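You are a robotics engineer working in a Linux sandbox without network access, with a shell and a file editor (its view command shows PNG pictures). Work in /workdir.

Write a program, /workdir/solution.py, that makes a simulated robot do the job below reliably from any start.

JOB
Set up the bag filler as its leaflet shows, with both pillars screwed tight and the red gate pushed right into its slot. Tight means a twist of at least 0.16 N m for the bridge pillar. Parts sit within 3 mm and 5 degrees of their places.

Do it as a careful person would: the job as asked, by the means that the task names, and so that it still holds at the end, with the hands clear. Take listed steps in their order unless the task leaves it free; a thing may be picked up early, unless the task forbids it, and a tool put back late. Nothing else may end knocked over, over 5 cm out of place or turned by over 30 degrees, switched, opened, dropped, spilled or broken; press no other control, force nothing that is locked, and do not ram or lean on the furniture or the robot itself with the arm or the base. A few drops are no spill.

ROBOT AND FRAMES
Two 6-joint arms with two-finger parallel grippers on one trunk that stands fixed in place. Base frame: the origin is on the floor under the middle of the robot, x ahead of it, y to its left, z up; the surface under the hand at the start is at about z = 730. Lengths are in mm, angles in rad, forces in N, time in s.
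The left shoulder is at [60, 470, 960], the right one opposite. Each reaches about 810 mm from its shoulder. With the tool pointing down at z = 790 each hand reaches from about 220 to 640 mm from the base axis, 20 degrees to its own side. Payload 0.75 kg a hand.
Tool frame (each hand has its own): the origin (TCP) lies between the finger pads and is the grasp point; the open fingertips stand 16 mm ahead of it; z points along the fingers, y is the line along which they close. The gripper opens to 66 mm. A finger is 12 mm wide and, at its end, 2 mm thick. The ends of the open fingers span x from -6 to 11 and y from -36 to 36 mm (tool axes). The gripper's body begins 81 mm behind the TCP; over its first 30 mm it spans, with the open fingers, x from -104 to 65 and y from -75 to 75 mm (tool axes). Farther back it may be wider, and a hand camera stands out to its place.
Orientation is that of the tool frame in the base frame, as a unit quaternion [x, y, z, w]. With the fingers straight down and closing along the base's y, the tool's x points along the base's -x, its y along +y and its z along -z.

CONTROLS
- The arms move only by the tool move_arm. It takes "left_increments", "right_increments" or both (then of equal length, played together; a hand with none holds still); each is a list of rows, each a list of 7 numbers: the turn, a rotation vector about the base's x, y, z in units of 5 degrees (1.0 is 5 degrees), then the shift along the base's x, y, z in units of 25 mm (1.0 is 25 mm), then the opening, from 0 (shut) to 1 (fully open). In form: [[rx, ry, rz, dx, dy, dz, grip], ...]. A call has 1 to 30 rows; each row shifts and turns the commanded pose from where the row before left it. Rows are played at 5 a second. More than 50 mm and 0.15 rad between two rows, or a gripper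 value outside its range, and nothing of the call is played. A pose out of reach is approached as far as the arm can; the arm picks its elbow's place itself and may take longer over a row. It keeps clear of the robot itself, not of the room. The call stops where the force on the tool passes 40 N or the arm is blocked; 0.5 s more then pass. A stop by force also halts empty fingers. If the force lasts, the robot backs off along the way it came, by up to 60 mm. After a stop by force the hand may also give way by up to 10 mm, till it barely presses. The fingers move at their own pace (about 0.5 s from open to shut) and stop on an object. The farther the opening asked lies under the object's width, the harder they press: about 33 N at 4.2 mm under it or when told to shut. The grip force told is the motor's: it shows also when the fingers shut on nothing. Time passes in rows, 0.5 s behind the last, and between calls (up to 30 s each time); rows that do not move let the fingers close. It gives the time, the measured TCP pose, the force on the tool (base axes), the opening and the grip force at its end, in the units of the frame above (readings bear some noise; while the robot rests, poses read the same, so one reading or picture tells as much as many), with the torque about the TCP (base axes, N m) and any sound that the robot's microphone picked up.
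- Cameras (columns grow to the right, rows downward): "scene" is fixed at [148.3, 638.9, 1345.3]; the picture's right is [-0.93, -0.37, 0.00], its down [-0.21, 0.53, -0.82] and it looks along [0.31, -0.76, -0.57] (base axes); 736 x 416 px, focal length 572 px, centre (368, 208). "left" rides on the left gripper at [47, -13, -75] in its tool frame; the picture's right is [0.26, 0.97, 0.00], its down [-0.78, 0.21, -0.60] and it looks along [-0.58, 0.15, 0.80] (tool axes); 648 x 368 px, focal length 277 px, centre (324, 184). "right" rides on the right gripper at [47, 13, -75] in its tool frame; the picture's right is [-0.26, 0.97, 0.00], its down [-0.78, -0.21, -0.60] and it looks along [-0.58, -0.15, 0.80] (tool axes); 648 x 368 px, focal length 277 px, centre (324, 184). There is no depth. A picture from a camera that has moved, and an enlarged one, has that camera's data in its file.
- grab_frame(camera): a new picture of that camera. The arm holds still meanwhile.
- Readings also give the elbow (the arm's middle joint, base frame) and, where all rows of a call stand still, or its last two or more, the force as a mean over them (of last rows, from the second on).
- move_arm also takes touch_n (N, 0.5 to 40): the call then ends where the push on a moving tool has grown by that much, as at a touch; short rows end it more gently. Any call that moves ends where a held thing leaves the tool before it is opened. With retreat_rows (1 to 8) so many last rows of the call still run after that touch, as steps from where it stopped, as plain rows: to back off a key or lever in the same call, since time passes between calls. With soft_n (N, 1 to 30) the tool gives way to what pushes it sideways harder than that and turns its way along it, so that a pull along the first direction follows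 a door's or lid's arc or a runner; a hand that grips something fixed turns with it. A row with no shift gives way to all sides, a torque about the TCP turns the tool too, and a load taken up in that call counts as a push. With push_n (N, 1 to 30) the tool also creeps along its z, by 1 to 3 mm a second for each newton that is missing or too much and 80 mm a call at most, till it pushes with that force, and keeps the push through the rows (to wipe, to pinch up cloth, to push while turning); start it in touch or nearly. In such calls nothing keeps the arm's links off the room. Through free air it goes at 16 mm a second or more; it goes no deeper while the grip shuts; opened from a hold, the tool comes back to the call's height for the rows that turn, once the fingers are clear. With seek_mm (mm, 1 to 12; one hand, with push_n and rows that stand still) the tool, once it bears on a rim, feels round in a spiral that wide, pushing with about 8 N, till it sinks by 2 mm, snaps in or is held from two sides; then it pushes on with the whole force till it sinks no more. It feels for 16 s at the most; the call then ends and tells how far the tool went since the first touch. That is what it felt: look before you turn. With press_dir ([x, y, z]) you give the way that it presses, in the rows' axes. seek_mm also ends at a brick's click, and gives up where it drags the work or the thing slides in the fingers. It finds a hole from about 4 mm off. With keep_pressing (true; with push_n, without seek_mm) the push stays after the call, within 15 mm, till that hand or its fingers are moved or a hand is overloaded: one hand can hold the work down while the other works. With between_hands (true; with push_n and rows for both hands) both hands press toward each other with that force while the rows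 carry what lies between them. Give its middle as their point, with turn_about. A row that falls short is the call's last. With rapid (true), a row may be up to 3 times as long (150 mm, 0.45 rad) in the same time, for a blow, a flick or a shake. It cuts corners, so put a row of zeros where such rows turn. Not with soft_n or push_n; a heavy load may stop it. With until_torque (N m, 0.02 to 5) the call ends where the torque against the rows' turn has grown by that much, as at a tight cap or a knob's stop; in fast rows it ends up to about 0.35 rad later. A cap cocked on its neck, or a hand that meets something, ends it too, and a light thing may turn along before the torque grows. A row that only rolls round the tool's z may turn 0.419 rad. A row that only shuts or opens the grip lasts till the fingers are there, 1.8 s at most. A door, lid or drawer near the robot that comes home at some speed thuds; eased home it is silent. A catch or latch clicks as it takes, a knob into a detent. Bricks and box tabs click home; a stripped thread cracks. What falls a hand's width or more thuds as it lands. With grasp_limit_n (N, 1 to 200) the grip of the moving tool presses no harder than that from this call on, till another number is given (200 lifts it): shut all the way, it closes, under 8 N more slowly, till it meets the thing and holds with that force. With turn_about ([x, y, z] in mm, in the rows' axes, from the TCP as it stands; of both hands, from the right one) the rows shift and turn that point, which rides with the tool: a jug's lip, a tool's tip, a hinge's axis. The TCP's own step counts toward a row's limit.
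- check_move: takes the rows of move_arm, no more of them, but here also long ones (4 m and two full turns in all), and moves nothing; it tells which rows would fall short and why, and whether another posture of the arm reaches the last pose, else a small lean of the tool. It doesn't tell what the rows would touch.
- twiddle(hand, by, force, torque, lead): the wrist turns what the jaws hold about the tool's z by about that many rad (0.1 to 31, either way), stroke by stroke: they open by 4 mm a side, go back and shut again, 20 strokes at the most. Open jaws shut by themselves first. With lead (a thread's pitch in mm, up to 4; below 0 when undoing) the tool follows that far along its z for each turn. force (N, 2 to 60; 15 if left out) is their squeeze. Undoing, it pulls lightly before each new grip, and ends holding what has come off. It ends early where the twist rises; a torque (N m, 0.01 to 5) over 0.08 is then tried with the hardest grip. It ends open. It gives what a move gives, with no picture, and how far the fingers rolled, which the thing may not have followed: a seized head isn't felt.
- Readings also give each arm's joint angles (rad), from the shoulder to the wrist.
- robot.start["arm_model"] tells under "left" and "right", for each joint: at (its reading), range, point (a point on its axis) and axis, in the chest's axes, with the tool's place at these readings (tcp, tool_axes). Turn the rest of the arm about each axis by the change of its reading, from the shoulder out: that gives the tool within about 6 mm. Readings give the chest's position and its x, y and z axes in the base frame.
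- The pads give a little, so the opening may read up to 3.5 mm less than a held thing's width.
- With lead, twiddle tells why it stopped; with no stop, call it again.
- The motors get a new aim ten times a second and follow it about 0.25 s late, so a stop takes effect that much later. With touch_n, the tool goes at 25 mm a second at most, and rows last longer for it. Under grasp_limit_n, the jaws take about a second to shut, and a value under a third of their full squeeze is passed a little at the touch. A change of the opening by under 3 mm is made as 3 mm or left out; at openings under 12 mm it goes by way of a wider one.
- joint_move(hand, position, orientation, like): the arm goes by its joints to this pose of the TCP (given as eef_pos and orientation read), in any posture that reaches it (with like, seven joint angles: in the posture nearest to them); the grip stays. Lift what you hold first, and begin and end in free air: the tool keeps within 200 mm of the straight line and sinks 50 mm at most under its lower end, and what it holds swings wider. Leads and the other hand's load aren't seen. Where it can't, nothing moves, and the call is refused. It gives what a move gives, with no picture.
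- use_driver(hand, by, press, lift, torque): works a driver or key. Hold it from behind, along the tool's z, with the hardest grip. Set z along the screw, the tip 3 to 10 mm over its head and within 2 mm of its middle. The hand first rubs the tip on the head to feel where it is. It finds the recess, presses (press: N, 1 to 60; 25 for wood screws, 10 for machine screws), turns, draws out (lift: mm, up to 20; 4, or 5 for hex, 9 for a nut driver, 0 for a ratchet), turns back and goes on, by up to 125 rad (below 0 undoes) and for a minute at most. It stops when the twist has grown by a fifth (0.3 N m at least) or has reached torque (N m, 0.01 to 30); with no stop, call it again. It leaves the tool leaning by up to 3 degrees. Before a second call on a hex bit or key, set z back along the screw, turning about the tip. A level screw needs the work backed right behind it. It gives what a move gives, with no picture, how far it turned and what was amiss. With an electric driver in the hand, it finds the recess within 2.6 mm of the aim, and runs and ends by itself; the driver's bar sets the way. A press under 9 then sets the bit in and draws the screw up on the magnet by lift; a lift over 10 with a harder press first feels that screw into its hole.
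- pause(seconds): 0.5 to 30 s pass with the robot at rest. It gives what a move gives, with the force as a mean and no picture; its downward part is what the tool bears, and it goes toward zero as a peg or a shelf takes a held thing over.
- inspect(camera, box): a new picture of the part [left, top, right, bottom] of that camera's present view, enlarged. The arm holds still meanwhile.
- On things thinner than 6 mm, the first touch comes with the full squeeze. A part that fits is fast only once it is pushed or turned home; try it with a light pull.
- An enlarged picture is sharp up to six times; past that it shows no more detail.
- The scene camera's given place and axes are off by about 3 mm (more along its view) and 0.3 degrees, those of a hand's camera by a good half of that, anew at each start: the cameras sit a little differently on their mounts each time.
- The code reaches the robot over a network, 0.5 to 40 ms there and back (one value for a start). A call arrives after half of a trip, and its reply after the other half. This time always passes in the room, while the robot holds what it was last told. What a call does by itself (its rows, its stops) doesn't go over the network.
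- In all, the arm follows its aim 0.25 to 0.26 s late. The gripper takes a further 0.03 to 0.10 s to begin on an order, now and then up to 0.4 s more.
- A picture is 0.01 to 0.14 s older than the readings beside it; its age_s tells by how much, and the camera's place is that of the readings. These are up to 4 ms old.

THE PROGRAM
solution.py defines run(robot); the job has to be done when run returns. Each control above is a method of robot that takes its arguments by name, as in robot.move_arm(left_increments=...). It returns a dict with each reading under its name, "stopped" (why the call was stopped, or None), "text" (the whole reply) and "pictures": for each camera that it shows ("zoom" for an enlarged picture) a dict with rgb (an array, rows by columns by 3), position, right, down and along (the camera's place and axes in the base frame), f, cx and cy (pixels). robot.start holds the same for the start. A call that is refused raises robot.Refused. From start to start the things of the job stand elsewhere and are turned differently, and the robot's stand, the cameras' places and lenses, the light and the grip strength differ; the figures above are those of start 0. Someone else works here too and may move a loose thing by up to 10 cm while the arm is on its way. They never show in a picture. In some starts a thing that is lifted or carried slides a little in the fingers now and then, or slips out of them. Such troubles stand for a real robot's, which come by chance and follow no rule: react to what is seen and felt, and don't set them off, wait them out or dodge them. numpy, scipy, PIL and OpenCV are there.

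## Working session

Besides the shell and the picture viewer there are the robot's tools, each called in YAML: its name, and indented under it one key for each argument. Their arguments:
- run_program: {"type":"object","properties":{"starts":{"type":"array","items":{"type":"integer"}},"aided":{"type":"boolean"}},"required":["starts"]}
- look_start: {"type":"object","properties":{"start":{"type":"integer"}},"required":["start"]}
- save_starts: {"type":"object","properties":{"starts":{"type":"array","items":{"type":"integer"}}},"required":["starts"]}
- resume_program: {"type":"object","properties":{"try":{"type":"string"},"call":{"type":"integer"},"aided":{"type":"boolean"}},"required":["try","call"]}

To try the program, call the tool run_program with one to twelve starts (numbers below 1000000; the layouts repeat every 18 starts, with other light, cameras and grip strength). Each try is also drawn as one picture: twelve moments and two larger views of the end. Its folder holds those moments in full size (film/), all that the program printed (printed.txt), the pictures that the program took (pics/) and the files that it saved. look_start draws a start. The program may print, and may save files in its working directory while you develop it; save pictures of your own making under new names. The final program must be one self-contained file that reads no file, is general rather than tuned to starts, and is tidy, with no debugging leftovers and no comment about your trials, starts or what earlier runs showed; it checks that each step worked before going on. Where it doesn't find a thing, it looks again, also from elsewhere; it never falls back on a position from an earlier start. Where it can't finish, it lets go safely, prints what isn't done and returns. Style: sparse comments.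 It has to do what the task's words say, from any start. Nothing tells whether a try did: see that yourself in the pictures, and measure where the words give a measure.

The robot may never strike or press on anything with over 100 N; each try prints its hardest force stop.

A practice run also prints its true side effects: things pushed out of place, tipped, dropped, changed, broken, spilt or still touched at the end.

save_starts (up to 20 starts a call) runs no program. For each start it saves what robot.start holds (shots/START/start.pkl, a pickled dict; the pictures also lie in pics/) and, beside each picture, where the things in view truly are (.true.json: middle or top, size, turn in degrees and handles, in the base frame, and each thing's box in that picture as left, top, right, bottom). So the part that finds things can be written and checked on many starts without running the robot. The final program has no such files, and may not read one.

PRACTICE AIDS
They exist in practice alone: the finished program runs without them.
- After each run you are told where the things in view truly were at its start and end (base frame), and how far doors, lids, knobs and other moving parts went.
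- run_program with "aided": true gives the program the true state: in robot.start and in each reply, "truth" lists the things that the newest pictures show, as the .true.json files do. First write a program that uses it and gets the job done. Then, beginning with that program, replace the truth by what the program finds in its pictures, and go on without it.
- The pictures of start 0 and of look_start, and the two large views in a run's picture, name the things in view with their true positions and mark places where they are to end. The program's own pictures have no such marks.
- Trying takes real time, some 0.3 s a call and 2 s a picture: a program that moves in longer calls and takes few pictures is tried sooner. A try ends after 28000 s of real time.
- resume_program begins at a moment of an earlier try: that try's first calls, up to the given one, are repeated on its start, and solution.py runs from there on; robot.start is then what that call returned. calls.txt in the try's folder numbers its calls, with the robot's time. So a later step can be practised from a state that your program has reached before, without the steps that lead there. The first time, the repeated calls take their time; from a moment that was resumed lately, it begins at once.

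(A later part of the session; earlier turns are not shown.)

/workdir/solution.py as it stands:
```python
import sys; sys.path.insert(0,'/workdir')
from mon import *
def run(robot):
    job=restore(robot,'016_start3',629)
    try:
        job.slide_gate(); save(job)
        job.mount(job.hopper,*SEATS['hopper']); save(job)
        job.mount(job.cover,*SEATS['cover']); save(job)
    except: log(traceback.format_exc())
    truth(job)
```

```bash
cd /workdir && wc -l vis.py arm.py plan.py job.py mon.py solution.py && cat vis.py
```

```text
  477 vis.py
  239 arm.py
  191 plan.py
  395 job.py
   74 mon.py
   10 solution.py
 1386 total
import cv2
import numpy as np
from scipy.spatial.transform import Rotation

EX, EY, EZ = np.eye(3)


def unit(v):
    return v / (np.linalg.norm(v, axis=-1, keepdims=True) + 1e-12)


def rot(v):
    return cv2.Rodrigues(np.asarray(v, float))[0]


def rotvec(R):
    return Rotation.from_matrix(R).as_rotvec()


def pose(p=(0, 0, 0), R=None):
    T = np.eye(4)
    T[:3, 3] = p
    if R is not None:
        T[:3, :3] = R
    return T


def flat(x, y, z, yaw=0.0):
    return pose((x, y, z), rot(EZ * yaw))


def inv(T):
    return np.linalg.inv(T)


def apply(T, P):
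    return np.asarray(P) @ T[:3, :3].T + T[:3, 3]


def nudge(T, d):
    """T shifted by d[:3] and turned by d[3:] about its own origin, in the outer axes."""
    return pose(T[:3, 3] + d[:3], rot(d[3:]) @ T[:3, :3])


def gap(A, B):
    """The nudge that takes B to A."""
    return np.r_[A[:3, 3] - B[:3, 3], rotvec(A[:3, :3] @ B[:3, :3].T)]


def yaw_of(T):
    return np.arctan2(T[1, 0], T[0, 0])


BLUE, RED, YELLOW, WOOD, GREY, METAL, WHITE = range(7)
# Each colour is told from its surroundings by one mix of red, green and blue.
MIX = np.array([[-1, 0, 1], [1, -1, 0], [.5, .5, -1], [1, 0, -1], [-1, 0, 1], [.6, .6, .6], [.6, .6, .6]], float)


class Box:
    def __init__(self, colour, lo, hi, round_by=0.0, lower_edges=True):
        self.colour, self.round, self.lower_edges = colour, round_by, lower_edges
        self.lo, self.hi = np.array(lo, float), np.array(hi, float)

    def edges(self, eye, step):
        lo, hi = self.lo + self.round, self.hi - self.round
        out = []
        for a in range(3):
            b, c = (a + 1) % 3, (a + 2) % 3
            n = int(np.clip((hi[a] - lo[a]) / step, 2, 60))
            along = lo[a] + (hi[a] - lo[a]) * (np.arange(n) + .7) / (n + .4)
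            for sb in (-1, 1):
                for sc in (-1, 1):
                    if not self.lower_edges and ((b == 2 and sb < 0) or (c == 2 and sc < 0)):
                        continue
                    P = np.zeros((n, 3))
                    P[:, a], P[:, b], P[:, c] = along, (hi if sb > 0 else lo)[b], (hi if sc > 0 else lo)[c]
                    facing = int(sb * (eye[b] - P[0, b]) > self.round) + int(sc * (eye[c] - P[0, c]) > self.round)
                    if facing == 0 or (facing == 2 and self.round > .6):
                        continue
                    T = np.tile(np.eye(3)[a], (n, 1))
                    corner = sb * np.eye(3)[b] + sc * np.eye(3)[c]
                    N = unit(np.cross(T[0], P[0] - eye))
                    N = N * np.sign(N @ corner + 1e-9)
                    P += self.round * (N if facing == 1 else corner * .7)
                    out.append((P, T, np.tile(N, (n, 1)), np.full(n, facing == 1)))
        return out

    def hides(self, P, eye, shrink):
        d = eye - P
        d = np.where(np.abs(d) < 1e-9, 1e-9, d)
        shrink = shrink + (self.round * .45 if shrink > 0 else 0)
        t1, t2 = (self.lo + shrink - P) / d, (self.hi - shrink - P) / d
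        return np.maximum(np.minimum(t1, t2).max(1), 0) < np.minimum(np.maximum(t1, t2).min(1), 1)

    def distance(self, P):
        d = np.maximum(self.lo - P, P - self.hi)
        return np.linalg.norm(np.maximum(d, 0), axis=1) + np.minimum(d.max(1), 0)


class Lathe:
    """A turned solid: (radius, height) pairs from the bottom up, and further circles on its top."""

    def __init__(self, colour, profile, at=(0, 0), circles=(), smooth=(), solid=True):
        self.colour, self.profile, self.circles = colour, np.array(profile, float).reshape(-1, 2), circles
        self.at, self.smooth, self.solid = np.array([at[0], at[1], 0.0]), smooth, solid

    def edges(self, eye, step):
        eye = eye - self.at
        out = []

        def ring(r, z):
            n = int(np.clip(2 * np.pi * r / step, 12, 90))
            a = np.arange(n) * 2 * np.pi / n
            U = np.c_[np.cos(a), np.sin(a), 0 * a]
            return U, U * r + EZ * z, np.cross(EZ, U)

        for r, z in self.circles:
            U, P, T = ring(r, z)
            out.append((P + self.at, T, U, np.zeros(len(P), bool)))
        if not len(self.profile):
            return out
        d = np.diff(self.profile, axis=0)
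        normals = np.vstack([[0, -1], unit(np.c_[d[:, 1], -d[:, 0]]), [0, 1]])
        for i, (r, z) in enumerate(self.profile):
            U, P, T = ring(r, z)
            n0, n1 = (U * n[0] + EZ * n[1] for n in normals[i:i + 2])
            facing = sum((((eye - P) * n).sum(1) > 0).astype(int) for n in (n0, n1))
            keep = facing == 1 if i in self.smooth else facing > 0
            out.append((P[keep] + self.at, T[keep], (n0 + n1)[keep], facing[keep] == 1))
        for (r0, z0), (r1, z1), (nr, nz) in zip(self.profile, self.profile[1:], normals[1:]):
            c = (r0 * nr - (eye[2] - z0) * nz) / (nr * np.hypot(*eye[:2]) + 1e-9) if nr > .2 else 2
            n = int(np.hypot(r1 - r0, z1 - z0) / step + .5)
            if abs(c) < .98 and n:
                for a in np.arctan2(eye[1], eye[0]) + np.array([-1, 1]) * np.arccos(c):
                    u = np.array([np.cos(a), np.sin(a), 0])
                    A, B = u * r0 + EZ * z0, u * r1 + EZ * z1
                    P = A + np.outer((np.arange(n) + .5) / n, B - A)
                    out.append((P + self.at, np.tile(unit(B - A), (n, 1)), np.tile(u * nr + EZ * nz, (n, 1)), np.ones(n, bool)))
        return out

    def hides(self, P, eye, shrink):
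        hit = np.zeros(len(P), bool)
        if not self.solid:
            return hit
        P, d = P - self.at, eye - P
        dz = np.where(np.abs(d[:, 2]) < 1e-9, 1e-9, d[:, 2])
        for (r0, z0), (r1, z1) in zip(self.profile, self.profile[1:]):
            if z1 - z0 < 1:
                continue
            k = (r1 - r0) / (z1 - z0)
            ta, tb = (z0 + shrink - P[:, 2]) / dz, (z1 - shrink - P[:, 2]) / dz
            lo, hi = np.maximum(np.minimum(ta, tb), 0), np.minimum(np.maximum(ta, tb), 1)
            r, dr = r0 - shrink + k * (P[:, 2] - z0), k * dz
            a = (d[:, :2] ** 2).sum(1) - dr ** 2
            b = (P[:, :2] * d[:, :2]).sum(1) - r * dr
            c = (P[:, :2] ** 2).sum(1) - r ** 2
            for t in (lo, hi, np.clip(-b / np.where(np.abs(a) < 1e-9, 1e-9, a), lo, hi)):
                hit |= (lo < hi) & (a * t * t + 2 * b * t + c < 0)
        return hit

    def distance(self, P):
        if not len(self.profile):
            return np.full(len(P), 1e3)
        r, z = np.hypot(*(P - self.at)[:, :2].T), P[:, 2]
        best = np.full(len(P), 1e3)
        for (r0, z0), (r1, z1) in zip(self.profile, self.profile[1:]):
            if z1 > z0:
                side = (r - np.interp(z, (z0, z1), (r0, r1))) * (z1 - z0) / np.hypot(r1 - r0, z1 - z0)
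                d = np.c_[side, np.maximum(z0 - z, z - z1)]
                best = np.minimum(best, np.linalg.norm(np.maximum(d, 0), axis=1) + np.minimum(d.max(1), 0))
        return best


class Thing:
    def __init__(self, name, shape, T=None):
        self.name, self.shape, self.T = name, shape, T
        self.round = isinstance(shape[0], Lathe)

    def distance(self, P):
        P = apply(inv(self.T), P)
        return np.min([solid.distance(P) for solid in self.shape], axis=0)


class Picture:
    def __init__(self, data):
        self.rgb = np.asarray(data["rgb"]).astype(np.float32)
        self.f, self.centre = float(data["f"]), np.array([data["cx"], data["cy"]], float) - .5
        axes = np.array([data["right"], data["down"], data["along"]], float).T
        self.told = pose(data["position"], Rotation.from_matrix(axes).as_matrix())
        self.size = np.array(self.rgb.shape[1::-1])
        self.soft = cv2.GaussianBlur(self.rgb, (0, 0), .7)
        self.blocked = np.zeros(self.rgb.shape[:2], np.uint8)

    def project(self, C):
        return C[..., :2] / np.maximum(C[..., 2:], 1e-3) * self.f + self.centre

    def sample(self, image, uv):
        uv = uv.astype(np.float32)
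        return cv2.remap(image, uv[..., 0], uv[..., 1], cv2.INTER_LINEAR, borderMode=cv2.BORDER_REPLICATE)


def outline(pic, cam, thing, others, spacing=5.0):
    """Points on those edges of a thing that the picture should show."""
    rel = inv(cam) @ thing.T
    eye = inv(rel)[:3, 3]
    parts = []
    for k, solid in enumerate(thing.shape):
        if solid.colour is None:
            continue
        middle = (solid.lo + solid.hi) / 2 if isinstance(solid, Box) else solid.at + EZ * 20
        step = max(spacing * np.linalg.norm(eye - middle) / pic.f, .6)
        parts += [(*e, np.full(len(e[0]), solid.colour), np.full(len(e[0]), k)) for e in solid.edges(eye, step)]
    P, T, N, rim, colour, index = (np.concatenate(x) for x in zip(*parts))
    C = apply(rel, P)
    uv = pic.project(C)
    keep = (C[:, 2] > 15) & (uv > 3).all(1) & (uv < pic.size - 4).all(1)
    keep[keep] = pic.blocked[uv[keep, 1].astype(int), uv[keep, 0].astype(int)] == 0
    for other in [thing] + [o for o in others if o is not thing and o.T is not None]:
        to = inv(other.T) @ thing.T
        for solid in other.shape:
            if keep.any():
                keep[keep] = ~solid.hides(apply(to, P[keep]), apply(to, eye), .3)
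    P, T, N, rim, colour, index, C, uv = (x[keep] for x in (P, T, N, rim, colour, index, C, uv))
    t = unit(pic.project(C + .1 * T @ rel[:3, :3].T) - uv)
    n = np.c_[t[:, 1], -t[:, 0]]
    n *= np.where(((pic.project(C + .1 * N @ rel[:3, :3].T) - uv) * n).sum(1) < 0, -1, 1)[:, None]
    return dict(P=P, uv=uv, n=n, rim=rim, colour=colour, index=index)


def edge_strength(pic, E, offsets):
    """How much of an edge lies at each offset along each point's normal."""
    n = E["n"][:, None]
    t = n[..., ::-1] * [1, -1]
    at = E["uv"][:, None] + n * offsets[None, :, None]
    slope = sum(pic.sample(pic.soft, at + t * k - n * .75) - pic.sample(pic.soft, at + t * k + n * .75) for k in (-1.3, 0, 1.3)) / 3
    own = (slope * MIX[E["colour"]][:, None]).sum(2)
    any_edge = np.linalg.norm(slope, axis=2) * .6
    coloured = (E["colour"] < METAL)[:, None]
    return np.where(coloured & E["rim"][:, None], np.maximum(own, 0), any_edge)


def find_edges(pic, E, reach):
    """The offset of the likeliest edge from each point, and a weight for it."""
    if not len(E["uv"]):
        return np.zeros(0), np.zeros(0)
    step = .5 if reach < 7 else 1.0
    offsets = np.arange(-reach, reach + .01, step)
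    S = edge_strength(pic, E, offsets)
    peak = np.zeros(S.shape, bool)
    peak[:, 1:-1] = (S[:, 1:-1] >= S[:, :-2]) & (S[:, 1:-1] > S[:, 2:])
    score = np.where(peak, S / (S + 12), 0) * np.exp(-(offsets / reach) ** 2)
    k = np.clip(score.argmax(1), 1, len(offsets) - 2)
    i = np.arange(len(k))
    a, b, c = S[i, k - 1], S[i, k], S[i, k + 1]
    shift = offsets[k] + step * np.clip(.5 * (a - c) / np.minimum(a - 2 * b + c, -1e-6), -.5, .5)
    return shift, np.where(peak[i, k] & (b > 2.5), b * b / (b * b + 50), 0)


def pixel_slopes(pic, cam, W, n, about):
    """How far world points move along their normals in the picture per nudge about a point."""
    C = apply(inv(cam), W)
    g = np.c_[n, -(n * C[:, :2]).sum(1) / C[:, 2]] * (pic.f / C[:, 2:]) @ cam[:3, :3].T
    return np.c_[g, np.cross(W - about, g)]


BOARD_TOP, BASE_TOP, STUD_TOP, STUD_Y = 739.0, 16.0, 28.0, 68.0
SHAPES = dict(
    board=[Box(GREY, (-159.5, -269.5, -1), (159.5, 269.5, 0)), Box(WOOD, (80, 135, 0), (120, 235, 16)),
           Box(WOOD, (60, -220, 0), (120, -160, 20)),
           Box(WOOD, (-100, 40, 0), (-50, 50, 18), 1), Box(WOOD, (-100, -50, 0), (-50, -40, 18), 1),
           Box(WOOD, (-79, 203, 0), (-71, 253, 12), 1), Box(WOOD, (-34, 203, 0), (-26, 253, 12), 1)],
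    base=[Box(BLUE, (-49.8, -94.8, 2.2), (49.8, 94.8, 16.2), 3), Lathe(BLUE, [(31, 16), (31, 23)], circles=[(27.6, 23)])]
    + [Lathe(METAL, [(4, 16), (4, 27), (3.1, 28)], at=(0, y), smooth=(1, 2)) for y in (-STUD_Y, STUD_Y)],
    pillar=[Lathe(METAL, [(12, 0), (12, 47), (12.1, 48), (12.1, 82)], smooth=(2,)),
            Lathe(METAL, [(6, 82), (6, 95.8), (4.5, 99)], smooth=(1,))],
    cup=[Lathe(METAL, [(25.5, 0), (25.4, 38)], circles=[(23.4, 38)])],
    bridge=[Box(BLUE, (-15, -83, 16), (15, 83, 31)), Box(BLUE, (-23, -23, 16.2), (23, 23, 38)),
            Box(BLUE, (-33, -23, 16.2), (-22, 23, 20.7)), Lathe(BLUE, [], circles=[(15.5, 38)])]
    + [Lathe(BLUE, [], at=(0, y), circles=[(6.3, 31)]) for y in (-STUD_Y, STUD_Y)] + [Lathe(None, [(15, 0), (15, 16)])],
    gate=[Box(RED, (-29.5, -17, 0), (36.4, 17, 3)), Box(RED, (-37.4, -12, 0), (-29.4, 12, 24), 2.1)],
    hopper=[Lathe(WHITE, [(18, 12), (18, 20), (42, 52), (42, 70)], circles=[(39.1, 70)], smooth=(1, 2)),
            Lathe(None, [(15, 0), (15, 12)])],
    cover=[Lathe(YELLOW, [(43, 7), (43, 10)]), Lathe(YELLOW, [(10.8, 10), (11.7, 23), (11.5, 27), (9.9, 30)], smooth=(1, 2)),
           Lathe(None, [(38, 0), (38, 7)])])

# One finger as two convex pieces, in tool axes, with y counted outward from its pad.
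FINGER = [np.array([(x, y, z) for x, z, ys in piece for y in ys], float) for piece in (
    [(10.5, 14, (0, 2.5)), (-1.5, 14, (0, 2.5)), (22, -44, (3.5, 20)), (-28, -44, (3.5, 20))],
    [(21, -42, (4, 21)), (29, -49, (4, 23)), (30, -56, (4, 25)), (27, -63, (4, 26)), (22, -66, (4, 27)),
     (-28, -44, (4, 21)), (-33, -62, (4, 26))])]


def mask_fingers(pic, mount, width):
    for side in (-1, 1):
        for piece in FINGER:
            P = (piece + EY * width / 2) * [1, side, 1]
            hull = cv2.convexHull(pic.project(apply(inv(mount), P)).clip(-2e4, 2e4).astype(np.int32))
            cv2.fillConvexPoly(pic.blocked, hull, 1)
    grow = int(pic.f / 277 * 7) * 2 + 1
    pic.blocked = cv2.dilate(pic.blocked, np.ones((grow, grow), np.uint8))


def solve_robust(J, shift, weight, prior, pull, scale):
    x = np.zeros(J.shape[1])
    for _ in range(4):
        w = weight / (1 + ((shift - J @ x) / scale) ** 2) ** 2
        H = J.T @ (J * w[:, None])
        x = np.linalg.solve(H + prior, J.T @ (w * shift) + prior @ pull)
    return x, H


def slide_to_fit(pic, cam, things, others, reach):
    """Turns the camera so that the coloured outlines fall on the picture's edges."""
    Es = [outline(pic, cam, t, others, 9) for t in things]
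    E = {k: np.concatenate([e[k] for e in Es]) for k in Es[0]}
    E = {k: v[E["rim"] & (E["colour"] < METAL)] for k, v in E.items()}
    if len(E["uv"]) < 15:
        return cam
    span = int(reach * 1.5) + 12
    S = edge_strength(pic, E, np.arange(-span, span + 1.0))
    S = cv2.GaussianBlur((S / (S + 15)).astype(np.float32), (9, 1), 1.5)
    grid = np.arange(-reach, reach + 1, 2.0)
    moves = np.array([(u, v, a) for u in grid for v in grid for a in np.linspace(-1, 1, 9) * reach / 600])
    arm = E["uv"] - pic.centre
    ray = np.c_[arm / pic.f, np.ones(len(arm))]
    J = pixel_slopes(pic, np.eye(4), ray, E["n"], np.zeros(3))[:, 3:]
    turns = np.c_[-moves[:, 1] / pic.f, moves[:, 0] / pic.f, moves[:, 2]]
    k = np.clip(np.rint(J @ turns.T).astype(int) + span, 0, 2 * span)
    score = S[np.arange(len(S))[:, None], k].mean(0) * (1 - .1 * (moves[:, :2] ** 2).sum(1) / reach ** 2)
    return cam @ pose(R=rot(-turns[score.argmax()]))


def fit_camera(pics, cam, things, others, reaches, sigma, guess=None):
    """The camera's pose from things of known place, with the share of their edges that was found."""
    prior = np.diag(1 / np.repeat(sigma, 3) ** 2)
    guess = cam if guess is None else guess
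    H, share, count = np.zeros((6, 6)), 0.0, 0
    for reach in reaches:
        rows = []
        for pic in pics:
            for thing in things:
                E = outline(pic, cam, thing, others)
                rows.append((-pixel_slopes(pic, cam, apply(thing.T, E["P"]), E["n"], cam[:3, 3]), *find_edges(pic, E, reach)))
        J, shift, weight = (np.concatenate(x) for x in zip(*rows))
        if len(shift) < 10:
            break
        x, H = solve_robust(J, shift, weight * .3, prior, gap(guess, cam), reach / 3)
        cam = nudge(cam, x)
        good = (np.abs(shift - J @ x) < 1.2) & (weight > .2)
        share, count = good.mean(), good.sum()
    return cam, H, share, count


SCATTER = np.random.default_rng(0).normal(size=(6000, 6))


def shift_group(group, about, d):
    centre = apply(group[0].T, about)
    for thing in group:
        thing.T = nudge(pose(centre), d) @ pose(-centre) @ thing.T


def outlines(views, group, others, about, spacing):
    for pic, cam in views:
        for thing in group:
            E = outline(pic, cam, thing, others, spacing)
            if len(E["uv"]):
                yield pic, E, pixel_slopes(pic, cam, apply(thing.T, E["P"]), E["n"], apply(group[0].T, about))


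def hunt(views, group, others, spread, about, span=45):
    """Tries many nudges at once and keeps the one that puts most of the outline on edges."""
    rows = [(J, edge_strength(pic, E, np.arange(-span, span + .1, .5))) for pic, E, J in outlines(views, group, others, about, 5)]
    if not rows:
        return
    J, S = (np.concatenate(x)[::sum(len(r[0]) for r in rows) // 300 + 1] for x in zip(*rows))
    S = np.pad(S * S / (S * S + 100), ((0, 0), (1, 1))).astype(np.float32)
    moves = np.vstack([np.zeros(6), SCATTER * spread])
    for blur, shrink in ((4, .3), (2, .1), (1, 0)):
        k = np.clip(np.rint(2 * (J @ moves.T + span) + 1).astype(int), 0, S.shape[1] - 1)
        score = np.take_along_axis(cv2.GaussianBlur(S, (17, 1), blur), k, 1).mean(0)
        best = moves[np.argsort(score * (.004 * ((moves / spread) ** 2).sum(1) - 1))[:25]]
        moves = np.vstack([best, (best[:, None] + SCATTER[:150] * spread * shrink).reshape(-1, 6)])
    shift_group(group, about, best[0])


def fit_thing(views, thing, others, spread, about=(0, 0, 0), riders=()):
    """Moves a thing, with its riders, onto its edges in (picture, camera pose) views; gives the share and count found."""
    spread, group, guess = np.array(spread, float), [thing, *riders], thing.T @ pose(about)
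    hunt(views, group, others, spread, about)
    if spread.max() > 3:
        hunt(views, group, others, spread / 3, about)
    for reach in (4, 2.5, 2):
        rows = [(J, *find_edges(pic, E, reach)) for pic, E, J in outlines(views, group, others, about, 4)]
        if sum(len(r[0]) for r in rows) < 6:
            return 0.0, 0
        J, shift, weight = (np.concatenate(x) for x in zip(*rows))
        x, _ = solve_robust(J, shift, weight * .3, np.diag(spread ** -2), gap(guess, thing.T @ pose(about)), reach / 3)
        shift_group(group, about, x)
    good = (np.abs(shift - J @ x) < 1.2) & (weight > .2)
    return good.mean(), good.sum()


# The lines of a finger's silhouette, in the same terms, with the number of points to take on each.
FINGER_LINES = [((-13.8, 3.53, -20.3), (-1, -.04, 15.08), 14), ((-1, -.04, 15.08), (8.7, .09, 15.33), 4),
                ((9.04, 3.07, 13.35), (15.5, 16.5, -18.24), 12)]


def fit_mount(pic, mount, width):
    """Where the camera truly sits on the hand, from the dark outline of the fingers."""
    ends = [(np.array(a), np.array(b), (k + 1) / (n + 1)) for a, b, n in FINGER_LINES for k in range(n)]
    P = np.array([(a + (b - a) * t + EY * width / 2) * [1, side, 1] for side in (-1, 1) for a, b, t in ends])
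    T = np.array([(b - a) * [1, side, 1] for side in (-1, 1) for a, b, t in ends])
    sides = np.repeat([-1, 1], len(ends))[:, None]
    grey, told = pic.soft.mean(2), mount
    prior = np.diag(1 / np.repeat([1.7, .003], 3) ** 2)
    for reach in (14, 9, 5, 3, 2):
        uv = pic.project(apply(inv(mount), P))
        n = unit(pic.project(apply(inv(mount), P + T * .01)) - uv)[:, ::-1] * [1, -1] * sides
        offsets = np.arange(-reach, reach + .01, .25)
        out, near, inner = (pic.sample(grey, uv[:, None] + n[:, None] * (offsets + k)[:, None]) for k in (.75, -.75, -2.5))
        S = (out - near) * (inner < 120)
        x, _ = solve_robust(-pixel_slopes(pic, mount, P, n, mount[:3, 3]), offsets[S.argmax(1)], (S.max(1) > 10) * 2.0,
                            prior, gap(told, mount), reach / 3)
        mount = nudge(mount, x)
    return mount if np.mean((np.abs(offsets[S.argmax(1)]) < 1) & (S.max(1) > 10)) > .6 else None


TINTS = {BLUE: (-1, 0, 1), RED: (1, -1, 0), YELLOW: (0, 1, -1)}
# The height within each thing at which its footprint is the easiest to spot from above.
LEVELS = dict(base=12, pillar=81, cup=37, bridge=25, gate=1.5, hopper=69, cover=8.5)


def likely_places(views, thing, floor, others, count, step=2.0):
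    """Matches a thing's footprint against the pictures, warped to a view from above."""
    level, colour = LEVELS[thing.name], thing.shape[0].colour
    X, Y = np.meshgrid(np.arange(140, 720, step), np.arange(-540, 440, step))
    W = np.dstack([X, Y, np.full(X.shape, floor + level)])

    def streaks(image):
        g = np.dstack([cv2.Sobel(image, cv2.CV_32F, *d) / 8 for d in ((1, 0), (0, 1))]) @ np.array([1, 1j])
        return g * g / (np.abs(g) ** 2 + 9)

    total, cover = np.zeros(X.shape, complex), np.full(X.shape, .3)
    for pic, cam in views:
        C = apply(inv(cam), W)
        uv = pic.project(C)
        seen = (C[..., 2] > 20) & (uv > 3).all(2) & (uv < pic.size - 4).all(2) & (pic.sample(pic.blocked, uv) == 0)
        rgb = pic.sample(pic.soft, uv)
        total += seen * (np.clip(rgb @ TINTS[colour] / (rgb.mean(2) + 20), 0, 1) if colour in TINTS else streaks(rgb.mean(2)))
        cover += seen
    taken = np.zeros(X.shape, bool)
    for other in others:
        if other.T is not None and other.name in LEVELS and other is not thing:
            at = np.dstack([X, Y, np.full(X.shape, other.T[2, 3] + LEVELS[other.name])])
            taken |= other.distance(at.reshape(-1, 3)).reshape(X.shape) < 4
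    image = total / cover * ~taken
    span = np.arange(-120, 121, step) if not thing.round else np.arange(-60, 61, step)
    patch = np.dstack([*np.meshgrid(span, span), np.full((len(span),) * 2, level)])
    yaws = [0.0] if thing.round else np.radians(np.arange(-90, 90, 7.5))
    scores = []
    for yaw in yaws:
        d = Thing("", thing.shape, flat(0, 0, 0, yaw)).distance(patch.reshape(-1, 3)).reshape(patch.shape[:2])
        if colour in TINTS:
            inside, around = d <= 0, (d > 4) & (d < 14)
            kernel = inside / inside.sum() - .7 * around / around.sum()
        else:
            kernel = np.conj(streaks(cv2.GaussianBlur((d <= 0) * np.float32(20), (0, 0), .7)))
        scores.append(cv2.filter2D(image.real, -1, kernel.real + 0.0, borderType=cv2.BORDER_CONSTANT)
                      - cv2.filter2D(image.imag, -1, kernel.imag + 0.0, borderType=cv2.BORDER_CONSTANT))
    best, turn = np.where(taken, -1, np.max(scores, axis=0)), np.argmax(scores, axis=0)
    places = []
    for _ in range(count):
        k = np.unravel_index(best.argmax(), best.shape)
        places += [flat(X[k], Y[k], floor, yaws[turn[k]] + half) for half in ([0] if thing.round else [0, np.pi])]
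        best[np.hypot(X - X[k], Y - Y[k]) < 25] = -1
    return places
```

```bash
cd /workdir && cat arm.py plan.py
```

```text
from vis import *
from scipy.linalg import block_diag

DOWN = np.diag([-1.0, 1.0, -1.0])
FULL_OPEN, REACH = 66.0, 592.0
RIPPLE = np.repeat([.25, .0012], 3)


def aim(azimuth, tilt, roll=0.0):
    """Fingers leaning out from straight down toward an azimuth; the camera rides on the low side."""
    return rot(EZ * azimuth) @ rot(-EY * tilt) @ DOWN @ rot(EZ * roll)


def between(A, B, mm=20.0, rad=.1, about=(0, 0, 0)):
    """Poses from A (left out) to B, along which the given point of the tool goes straight."""
    A, B = A @ pose(about), B @ pose(about)
    d = gap(B, A)
    n = int(max(np.linalg.norm(d[:3]) / mm, np.linalg.norm(d[3:]) / rad)) + 1
    return [nudge(A, d * (k + 1) / n) @ pose(-np.asarray(about, float)) for k in range(n)]


class Trouble(Exception):
    pass


class Arm:
    """One arm, steered by the pose its hand truly has, which its own camera teaches it."""

    def __init__(self, robot, side):
        self.robot, self.side = robot, side
        self.sign = 1 if side == "left" else -1
        start, model = robot.start, robot.start["arm_model"][side]
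        points = np.array(model["point"])
        self.shoulder = points[1] + start["chest position"]
        self.upper, self.fore = np.linalg.norm(points[3] - points[1]), np.linalg.norm(points[5] - points[3])
        self.hand = np.linalg.norm(model["tcp"] - points[5])
        self.crook = np.arcsin(np.hypot(*(points[3] - points[1])[:2]) / self.upper) * np.sign(
            (points[3] - points[1])[:2] @ (points[5] - points[1])[:2]) - model["at"][1]
        self.mirror = np.array([-self.sign, 1, 1, -self.sign, 1, -self.sign])
        self.limits = np.array(model["range"])[[0, 1, 3, 4, 5, 6]]
        self.read(start)
        self.mount = inv(self.told) @ Picture(start["pictures"][side]).told
        self.calibrated = False
        self.bias, self.way = np.zeros(6), np.zeros(6)
        self.order = self.forward(self.q + self.friction(self.q)[0])
        self.grip = self.width / FULL_OPEN
        self.sights, self.trend, self.ripples, self.epoch = [], None, None, 0
        self.offset = np.zeros(6)
        self.held = self.hold = self.first_hold = None

    def chain(self, q):
        R0 = rot(EZ * q[0])
        R1 = R0 @ rot(EY * (q[1] + q[2]))
        R2 = R1 @ rot(EZ * q[3])
        R = R2 @ rot(EY * q[4]) @ rot(EZ * q[5])
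        elbow = self.shoulder + R0 @ rot(EY * (q[1] + self.crook))[:, 2] * self.upper
        wrist = elbow + R1[:, 2] * self.fore
        axes = np.array([EZ, R0[:, 1], R0[:, 1], R1[:, 2], R2[:, 1], R[:, 2]])
        return pose(wrist + R[:, 2] * self.hand, R), axes, np.array([self.shoulder] * 2 + [elbow] + [wrist] * 3)

    def forward(self, q):
        return self.chain(q)[0]

    def jacobian(self, q):
        T, axes, points = self.chain(q)
        return np.vstack([np.cross(axes, T[:3, 3] - points).T, axes.T])

    def joints(self, T, reach=605.0):
        """Joint angles with the elbow up and the wrist bent down, or None."""
        w = T[:3, 3] - T[:3, 2] * self.hand - self.shoulder
        d = np.linalg.norm(w)
        if not 200 < d < reach:
            return None
        d = min(d, self.upper + self.fore - .05)
        lift = np.arctan2(np.hypot(*w[:2]), w[2]) - np.arccos((self.upper ** 2 + d * d - self.fore ** 2) / (2 * self.upper * d))
        bend = np.pi - np.arccos((self.upper ** 2 + self.fore ** 2 - d * d) / (2 * self.upper * self.fore))
        waist = np.arctan2(w[1], w[0])
        M = (rot(EZ * waist) @ rot(EY * (lift + bend))).T @ T[:3, :3]
        return np.array([waist, lift - self.crook, bend + self.crook,
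                         np.arctan2(M[1, 2], M[0, 2]), np.arccos(np.clip(M[2, 2], -1, 1)), np.arctan2(M[2, 1], -M[2, 0])])

    def friction(self, q):
        """By how much each joint hangs behind its order, and the dead band around that."""
        out = self.upper * np.sin(q[1] + self.crook) + self.fore * np.sin(q[1] + q[2])
        return np.array([0, -.041 * out, -7, 0, 0, 0]) / 1e3, np.array([1.8, .029 * out, 6.5, 2.8, 2.8, 2.5]) / 1e3

    def read(self, reply):
        self.told = pose(reply[self.side + "_eef_pos"], Rotation.from_quat(reply[self.side + "_orientation"]).as_matrix())
        q = self.joints(self.told)
        self.q = np.array(reply[self.side + "_joint angles"])[[0, 1, 3, 4, 5, 6]] * self.mirror if q is None else q
        self.width, self.squeeze = reply[self.side + "_grip_width"], reply[self.side + "_gripper_force"]
        self.force, self.moment = np.array(reply[self.side + "_force"]), np.array(reply[self.side + "_moment"])

    def traits(self, q):
        T, J = self.forward(q), self.jacobian(q)
        own = np.kron(np.eye(2), T[:3, :3])
        swivel = np.r_[np.cross(EZ, T[:3, 3] - EX * 450), EZ]
        return np.c_[J * .02, own * [1, 1, 1, .03, .03, .03], np.diag([6, 6, 3, .003, .003, .003]), swivel * .015,
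                     (J * J[2] / 500)[:, 1:5] * .01]

    def nearness(self, q, epoch):
        qs, epochs = (np.array([s[k] for s in self.sights]) for k in ("q", "epoch"))
        return np.exp(-(((qs - q) / [.3, .3, .4, .6, .6, 1]) ** 2).sum(1) / 2) * (1 + 2 * (epochs == epoch))

    def learn(self, true, information):
        """Takes in the pose that the hand was seen to have."""
        noise = np.linalg.inv(information + np.diag([1e-3] * 3 + [10.0] * 3)) + np.diag([.12] * 3 + [.0006] * 3) ** 2
        sight = dict(q=self.q, epoch=self.epoch, traits=self.traits(self.q), error=gap(true, self.told), noise=noise)
        self.sights = self.sights[:4] + self.sights[4:][-55:] + [sight]
        F = np.vstack([s["traits"] for s in self.sights])
        K = F @ F.T + np.kron([self.nearness(s["q"], s["epoch"]) for s in self.sights], np.diag(RIPPLE ** 2))
        weights = np.linalg.solve(K + block_diag(*(s["noise"] for s in self.sights)), np.concatenate([s["error"] for s in self.sights]))
        self.trend, self.ripples = F.T @ weights, weights.reshape(-1, 6) * RIPPLE ** 2
        self.offset = np.mean([s["error"] for s in self.sights], axis=0)

    def error(self, q):
        """How far the hand truly is from where these joint angles put it."""
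        return self.traits(q) @ self.trend + self.nearness(q, self.epoch) @ self.ripples if self.sights else np.zeros(6)

    @property
    def pose(self):
        return nudge(self.told, self.error(self.q))

    def joints_for(self, T):
        q = self.joints(T, 604) if self.joints(T, 604) is not None else self.q
        for _ in range(2):
            q = self.joints(nudge(T, -self.error(q)), 604)
            if q is None:
                raise Trouble("a pose is out of the %s arm's reach" % self.side)
        return q

    def play(self, orders, grips=None, **options):
        """Sends the arm through these ordered poses."""
        grips = [self.grip] * len(orders) if grips is None else grips
        rows, last = [], self.order
        for T, grip in zip(orders, grips):
            for step in between(last, T, 48, .145):
                d = gap(step, last)
                rows.append((step, [*(d[3:] / np.radians(5)), *(d[:3] / 25), grip]))
                last = step
        for k in range(0, len(rows), 30):
            part = rows[k:k + 30]
            reply = self.robot.move_arm(**{self.side + "_increments": [[float(v) for v in r[1]] for r in part]}, **options)
            self.read(reply)
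            self.order, self.grip = part[-1][0], part[-1][1][6]
            if reply["stopped"]:
                self.order, self.way = self.told, np.zeros(6)
                break
        return reply

    def order_for(self, q, way):
        hang, band = self.friction(q)
        return self.forward(q + hang + self.bias + way * band)

    def trace(self, qs, start=None):
        """Orders that lead each joint along its angles, with the dead band taken up ahead of it."""
        last = self.q if start is None else start
        orders = []
        for q in qs:
            way = np.clip(self.way + (q - last) / .001, -1, 1)
            if not orders and np.abs(way - self.way)[1:3].max() > .7:
                orders.append(self.order_for(last, way * .8))
            orders.append(self.order_for(q, way))
            self.way, last = way, q
        return orders

    def follow(self, path, free=True, **options):
        return self.run([self.joints_for(T) for T in path], free, **options)

    def run(self, qs, free=True, **options):
        before = self.q
        reply = self.play(self.trace(qs), **options)
        if free and not reply["stopped"]:
            moved = (np.abs(self.q - before) > .003) & (np.abs(self.way) > .9)
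            self.bias += np.where(moved, .5 * np.clip(qs[-1] - self.q, -.02, .02), 0)
        return reply

    def miss(self, T, point):
        return gap(T @ pose(point), self.pose @ pose(point))

    def trim(self, miss, point):
        """A joint step that takes up a small miss of a point of the tool and leaves the sticky elbow alone."""
        J = self.jacobian(self.q)
        J[:3] += np.cross(J[3:].T, self.told[:3, :3] @ point).T
        scale = np.array([1, 1, 1, 50, 50, 70])
        A = J * scale[:, None]
        return np.linalg.solve(A.T @ A + np.diag([350, 400, 1e5, 40, 40, 20]) ** 2, A.T @ (miss * scale))

    def step(self, dq, learn=True):
        """Orders the joints on by dq, and takes up the dead band of those that have to turn round."""
        hang, band = self.friction(self.q)
        before, ordered = self.q, self.joints(self.order, 700)
        way = np.sign(dq) * (np.abs(dq) > [.0008, .002, .002, .0008, .0008, .0008])
        slack = np.maximum((self.q + hang + self.bias + way * band * .8 - ordered) * way, 0)
        reply = self.play([self.forward(ordered + dq + way * slack)])
        if not reply["stopped"]:
            self.way = np.where(way, way, self.way)
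            moved = learn & ((self.q - before) * way > .003)
            self.bias += np.where(moved, .3 * (self.joints(self.order, 700) - self.q - hang - self.bias - way * band), 0)
        return reply

    def settle(self, T, point, mm=.6, rad=.014, tall=3.0, tries=9):
        """Small corrections till a point of the tool is over its place; gives the miss."""
        for k in range(tries + 1):
            miss = self.miss(T, point)
            rough = abs(miss[2]) > tall or np.linalg.norm(miss[3:]) > rad or np.hypot(*miss[:2]) > 3
            if k == tries or not (rough or np.hypot(*miss[:2]) > mm):
                return miss
            self.step(.8 * (self.joints_for(T) - self.q if rough else self.trim(miss * [1, 1, 0, 1, 1, 1], point)))

    def relax(self):
        """Takes the strain out of the joints without moving them."""
        self.way = np.zeros(6)
        self.play([self.order_for(self.q, self.way)])

    def go(self, T, mm=20.0, rad=.1):
        return self.follow(between(self.pose, T, mm, rad))

    def set_grip(self, width, **options):
        self.epoch += 1
        return self.play([self.order], [float(np.clip(width / FULL_OPEN, 0, 1))], **options)

    def sync(self):
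        """Makes the robot's ordered pose known again. In free air only."""
        quat = Rotation.from_matrix(self.order[:3, :3]).as_quat()
        like = np.insert(self.q * self.mirror, 2, 0)
        self.read(self.robot.joint_move(hand=self.side, position=self.order[:3, 3].tolist(), orientation=quat.tolist(), like=like.tolist()))
        self.bias = np.zeros(6)

    def picture(self, box=None):
        data = (self.robot.grab_frame(camera=self.side)["pictures"][self.side] if box is None
                else self.robot.inspect(camera=self.side, box=box)["pictures"]["zoom"])
        pic = Picture(data)
        if not self.calibrated:
            mount = fit_mount(pic, self.mount, self.width)
            if mount is not None:
                self.mount, self.calibrated = mount, True
        mask_fingers(pic, self.mount, self.width)
        return pic
from arm import *
from collections import namedtuple
from functools import lru_cache

PAD = np.array([2.0, 0.0, 8.0])
LIFT = 45.0
Grip = namedtuple("Grip", "point heading width opening")
Stage = namedtuple("Stage", "cost arm grip tool pick place")
GRIPS = dict(pillar=[Grip((0, 0, 62), 0, 24, 44)],
             cup=[Grip((0, 0, 28), 0, 51, 66)] + [Grip((0, side * 24.4, 31), 0, 2, 16) for side in (-1, 1)],
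             bridge=[Grip((0, 0, 34), side * np.pi / 2, 46, 64) for side in (-1, 1)],
             gate=[Grip((-33.4, 0, 16), 0, 24, 42)],
             hopper=[Grip((0, side * 40.5, 62), 0, 3, 20) for side in (-1, 1)], cover=[Grip((0, 0, 22.5), 0, 23, 44)])
HAND = [Box(None, (-33, -76, -108), (33, 76, -79)), Box(None, (33, -28, -100), (66, 28, -70)),
        Box(None, (-112, -28, -150), (-33, 28, -92)), Box(None, (-42, -35, -235), (42, 35, -108))]


def grid(lo, hi, step):
    axes = [np.linspace(a, b, int((b - a) / step) + 2) for a, b in zip(lo, hi)]
    return np.stack(np.meshgrid(*axes), -1).reshape(-1, len(axes))


@lru_cache(None)
def hand_points(opening):
    points = [P[box.distance(P) > -.1] for box, step in zip(HAND, (11, 11, 16, 24)) for P in [grid(box.lo, box.hi, step)]]
    for z in np.r_[np.arange(-80, -10, 10), np.arange(-14, 17, 6)]:
        lo = np.interp(z, (-62, -44, 0, 16), (-33, -28, -7, -6)), 0
        hi = np.interp(z, (-52, -44, 16), (31, 23, 11)), np.interp(z, (-66, -44, -18, 16), (27, 22, 17, 3))
        P = np.insert(grid(lo, hi, 12), 2, z, axis=1) + EY * opening / 2
        points += [P, P * [1, -1, 1]]
    return np.vstack(points)


@lru_cache(None)
def part_points(name):
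    P = grid((-46, -86, 0), (46, 86, 100), 5)
    return P[np.abs(Thing(name, SHAPES[name], np.eye(4)).distance(P)) < 1.8][::2]


def clearance(P, things):
    P = P[P[:, 2] < BOARD_TOP + 290]
    best = 50.0
    for thing in things:
        near = P if thing.name not in LEVELS else P[np.linalg.norm(P - thing.T[:3, 3] - EZ * 35, axis=1) < 125 + best]
        if len(near):
            best = min(best, thing.distance(near).min())
    return best


def tool_on(grip, tilt):
    """The tool's pose in the frame of the part that it grips."""
    return pose(grip.point, aim(grip.heading, tilt)) @ pose(-PAD)


def raised(T, by):
    return pose(EZ * by) @ T


def strain(arm, T):
    """How awkward a pose, and the way straight up from it, is for an arm; inf if out of reach."""
    T = nudge(T, -arm.offset)
    stretch = np.linalg.norm(raised(T, LIFT)[:3, 3] - T[:3, 2] * arm.hand - arm.shoulder)
    q = arm.joints(T) if stretch < REACH else None
    if q is None or q[4] < .4 or (q < arm.limits[:, 0] + .2).any() or (q > arm.limits[:, 1] - .2).any():
        return np.inf
    return (max(stretch - 570, 0) / 25) ** 2 + .5 * q[3] ** 2 + .15 * q[5] ** 2


def crowding(T, opening, things):
    room = min(clearance(apply(raised(T, by), hand_points(opening)), things) for by in (0, LIFT * .6))
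    return (max(11 - room, 0) / 5) ** 2 if room > 3.5 else np.inf


def best_turn(arm, T, thing, grip, tool, things, bound):
    """The easiest way for an arm to be at a part; round ones can be taken from any side."""
    options = [T @ flat(0, 0, 0, a) for a in (np.radians(np.arange(0, 360, 12)) if thing.round else [0])]
    best = bound, None
    for cost, k in sorted((strain(arm, option @ tool), k) for k, option in enumerate(options)):
        if cost >= best[0]:
            break
        cost += crowding(options[k] @ tool, grip.opening, things)
        if cost < best[0]:
            best = cost, options[k]
    return best


def plan_stage(arms, thing, start, end, things, bound=14.0):
    """The best arm and grip to carry a part from one pose to another without letting go."""
    best = Stage(bound, *[None] * 5)
    for tilt in np.radians(np.arange(0, 43, 6)):
        lean = (tilt / .42) ** 2
        for arm in arms:
            for grip in GRIPS[thing.name]:
                tool = tool_on(grip, tilt)
                first, place = best_turn(arm, end, thing, grip, tool, things, best.cost - lean)
                if place is not None:
                    second, pick = best_turn(arm, start, thing, grip, tool, things, best.cost - lean - first)
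                    if pick is not None:
                        best = Stage(lean + first + second, arm, grip, tool, pick, place)
    return best if best.arm else None


def free_spots(thing, board, things):
    """Poses in which a part can be set down on the board."""
    if thing.name == "bridge":
        return [board.T @ flat(-75, 0, 2)]
    if thing.name == "hopper":
        return [board.T @ flat(90, -190, 8)]
    outline_ = part_points(thing.name)[::3] * [1, 1, 0] + EZ * 19
    spots = [board.T @ flat(x, y, 0) for x, y in grid((-115, -225), (115, 225), 20)]
    return [T for T in spots if clearance(apply(T, outline_), things) > 18.5]


def plan_move(arms, thing, end, board, things):
    """One stage, or two with the part set down between them."""
    direct = plan_stage(arms, thing, thing.T, end, things)
    best = (direct.cost, [direct]) if direct else (24.0, None)
    if best[0] > 3.5:
        spots = sorted(free_spots(thing, board, things),
                       key=lambda T: max(np.linalg.norm((T[:3, 3] - arm.shoulder)[:2]) for arm in arms))
        tried = []
        for spot in spots:
            if len(tried) < 8 and all(np.linalg.norm(spot[:3, 3] - other) > 35 for other in tried):
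                tried.append(spot[:3, 3])
                second = plan_stage(arms, thing, spot, end, things, best[0] - 3)
                first = second and plan_stage(arms, thing, thing.T, spot, things, best[0] - 3 - second.cost)
                if first:
                    best = first.cost + second.cost + 3, [first, second]
    return best


def plan_strokes(arms, seat, things):
    """The arm, the lean and the range of headings with which to screw a pillar down."""
    grip, best = GRIPS["pillar"][0], (np.inf,)
    for tilt in np.radians(np.arange(0, 43, 4)):
        tool = tool_on(grip, tilt)
        for arm in arms:
            outward = np.arctan2(*(seat[:3, 3] - arm.shoulder)[1::-1]) - yaw_of(seat)
            headings = outward + np.radians(np.arange(85, -86, -10))
            poses = [seat @ flat(0, 0, 0, a) @ tool for a in headings]
            if (tilt / .3) ** 2 >= best[0]:
                continue
            costs = [strain(arm, T) for T in poses]
            costs = [c + crowding(T, 40, things) if c < np.inf else c for c, T in zip(costs, poses)]
            for i in range(len(poses)):
                for j in range(i + 4, len(poses)):
                    sweep = headings[i] - headings[j]
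                    cost = (tilt / .3) ** 2 + max(costs[i:j + 1]) + 4 / sweep + sweep * np.sin(tilt)
                    if cost < best[0]:
                        best = cost, arm, tool, headings[i], sweep
    if len(best) == 1:
        raise Trouble("no arm can turn the pillar")
    return best[1:]


def in_reach(arm, T, reach=REACH - 6):
    """The pose, drawn in toward the shoulder if it has to be."""
    w = T[:3, 3] - arm.offset[:3] - rot(-arm.offset[3:]) @ T[:3, 2] * arm.hand - arm.shoulder
    spare = np.sqrt(max(reach ** 2 - w[2] ** 2, 1)) / np.hypot(*w[:2]) - 1
    return pose(w * [1, 1, 0] * min(spare, 0)) @ T


def plan_route(arm, goal, things):
    """Joint angles up, across and down to a pose, as low as leaves room."""
    start = arm.pose
    points = hand_points(int(arm.width))
    if arm.held:
        points = np.vstack([points, apply(arm.hold, part_points(arm.held.name))])
    ends = [(T[:3, 3], clearance(apply(T, points), things)) for T in (start, goal)]
    best = -np.inf, None
    for z in min(start[2, 3], goal[2, 3]) + np.arange(0, 300, 25):
        corners = [start] + [in_reach(arm, raised(T, z - T[2, 3])) if z > T[2, 3] + 1 else T for T in (start, goal)] + [goal]
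        qs, poses = [], []
        for k, (A, B) in enumerate(zip(corners, corners[1:])):
            if k == 1:
                qa, qb = arm.joints_for(A), arm.joints_for(B)
                n = int(max(np.linalg.norm(A[:3, 3] - B[:3, 3]) / 22, np.abs(qb - qa).max() / .11)) + 1
                leg = [qa + (qb - qa) * (1 - np.cos(np.pi * (i + 1) / (n + 1))) / (1 - np.cos(np.pi * n / (n + 1))) for i in range(n)]
            else:
                leg = [arm.joints_for(T) for T in between(A, B, 16)] if A is not B else []
            qs += leg
        poses = [nudge(arm.forward(q), arm.error(q)) for q in qs]
        spare = min(clearance(apply(T, points), things)
                    - min(18, *(room - 2 + .1 * np.linalg.norm(T[:3, 3] - at) for at, room in ends)) for T in poses)
        if spare > best[0] + .5:
            best = spare, qs
        if spare >= 0:
            break
    if best[0] < -10:
        raise Trouble("the %s arm has no free way" % arm.side)
    return best[1]
```

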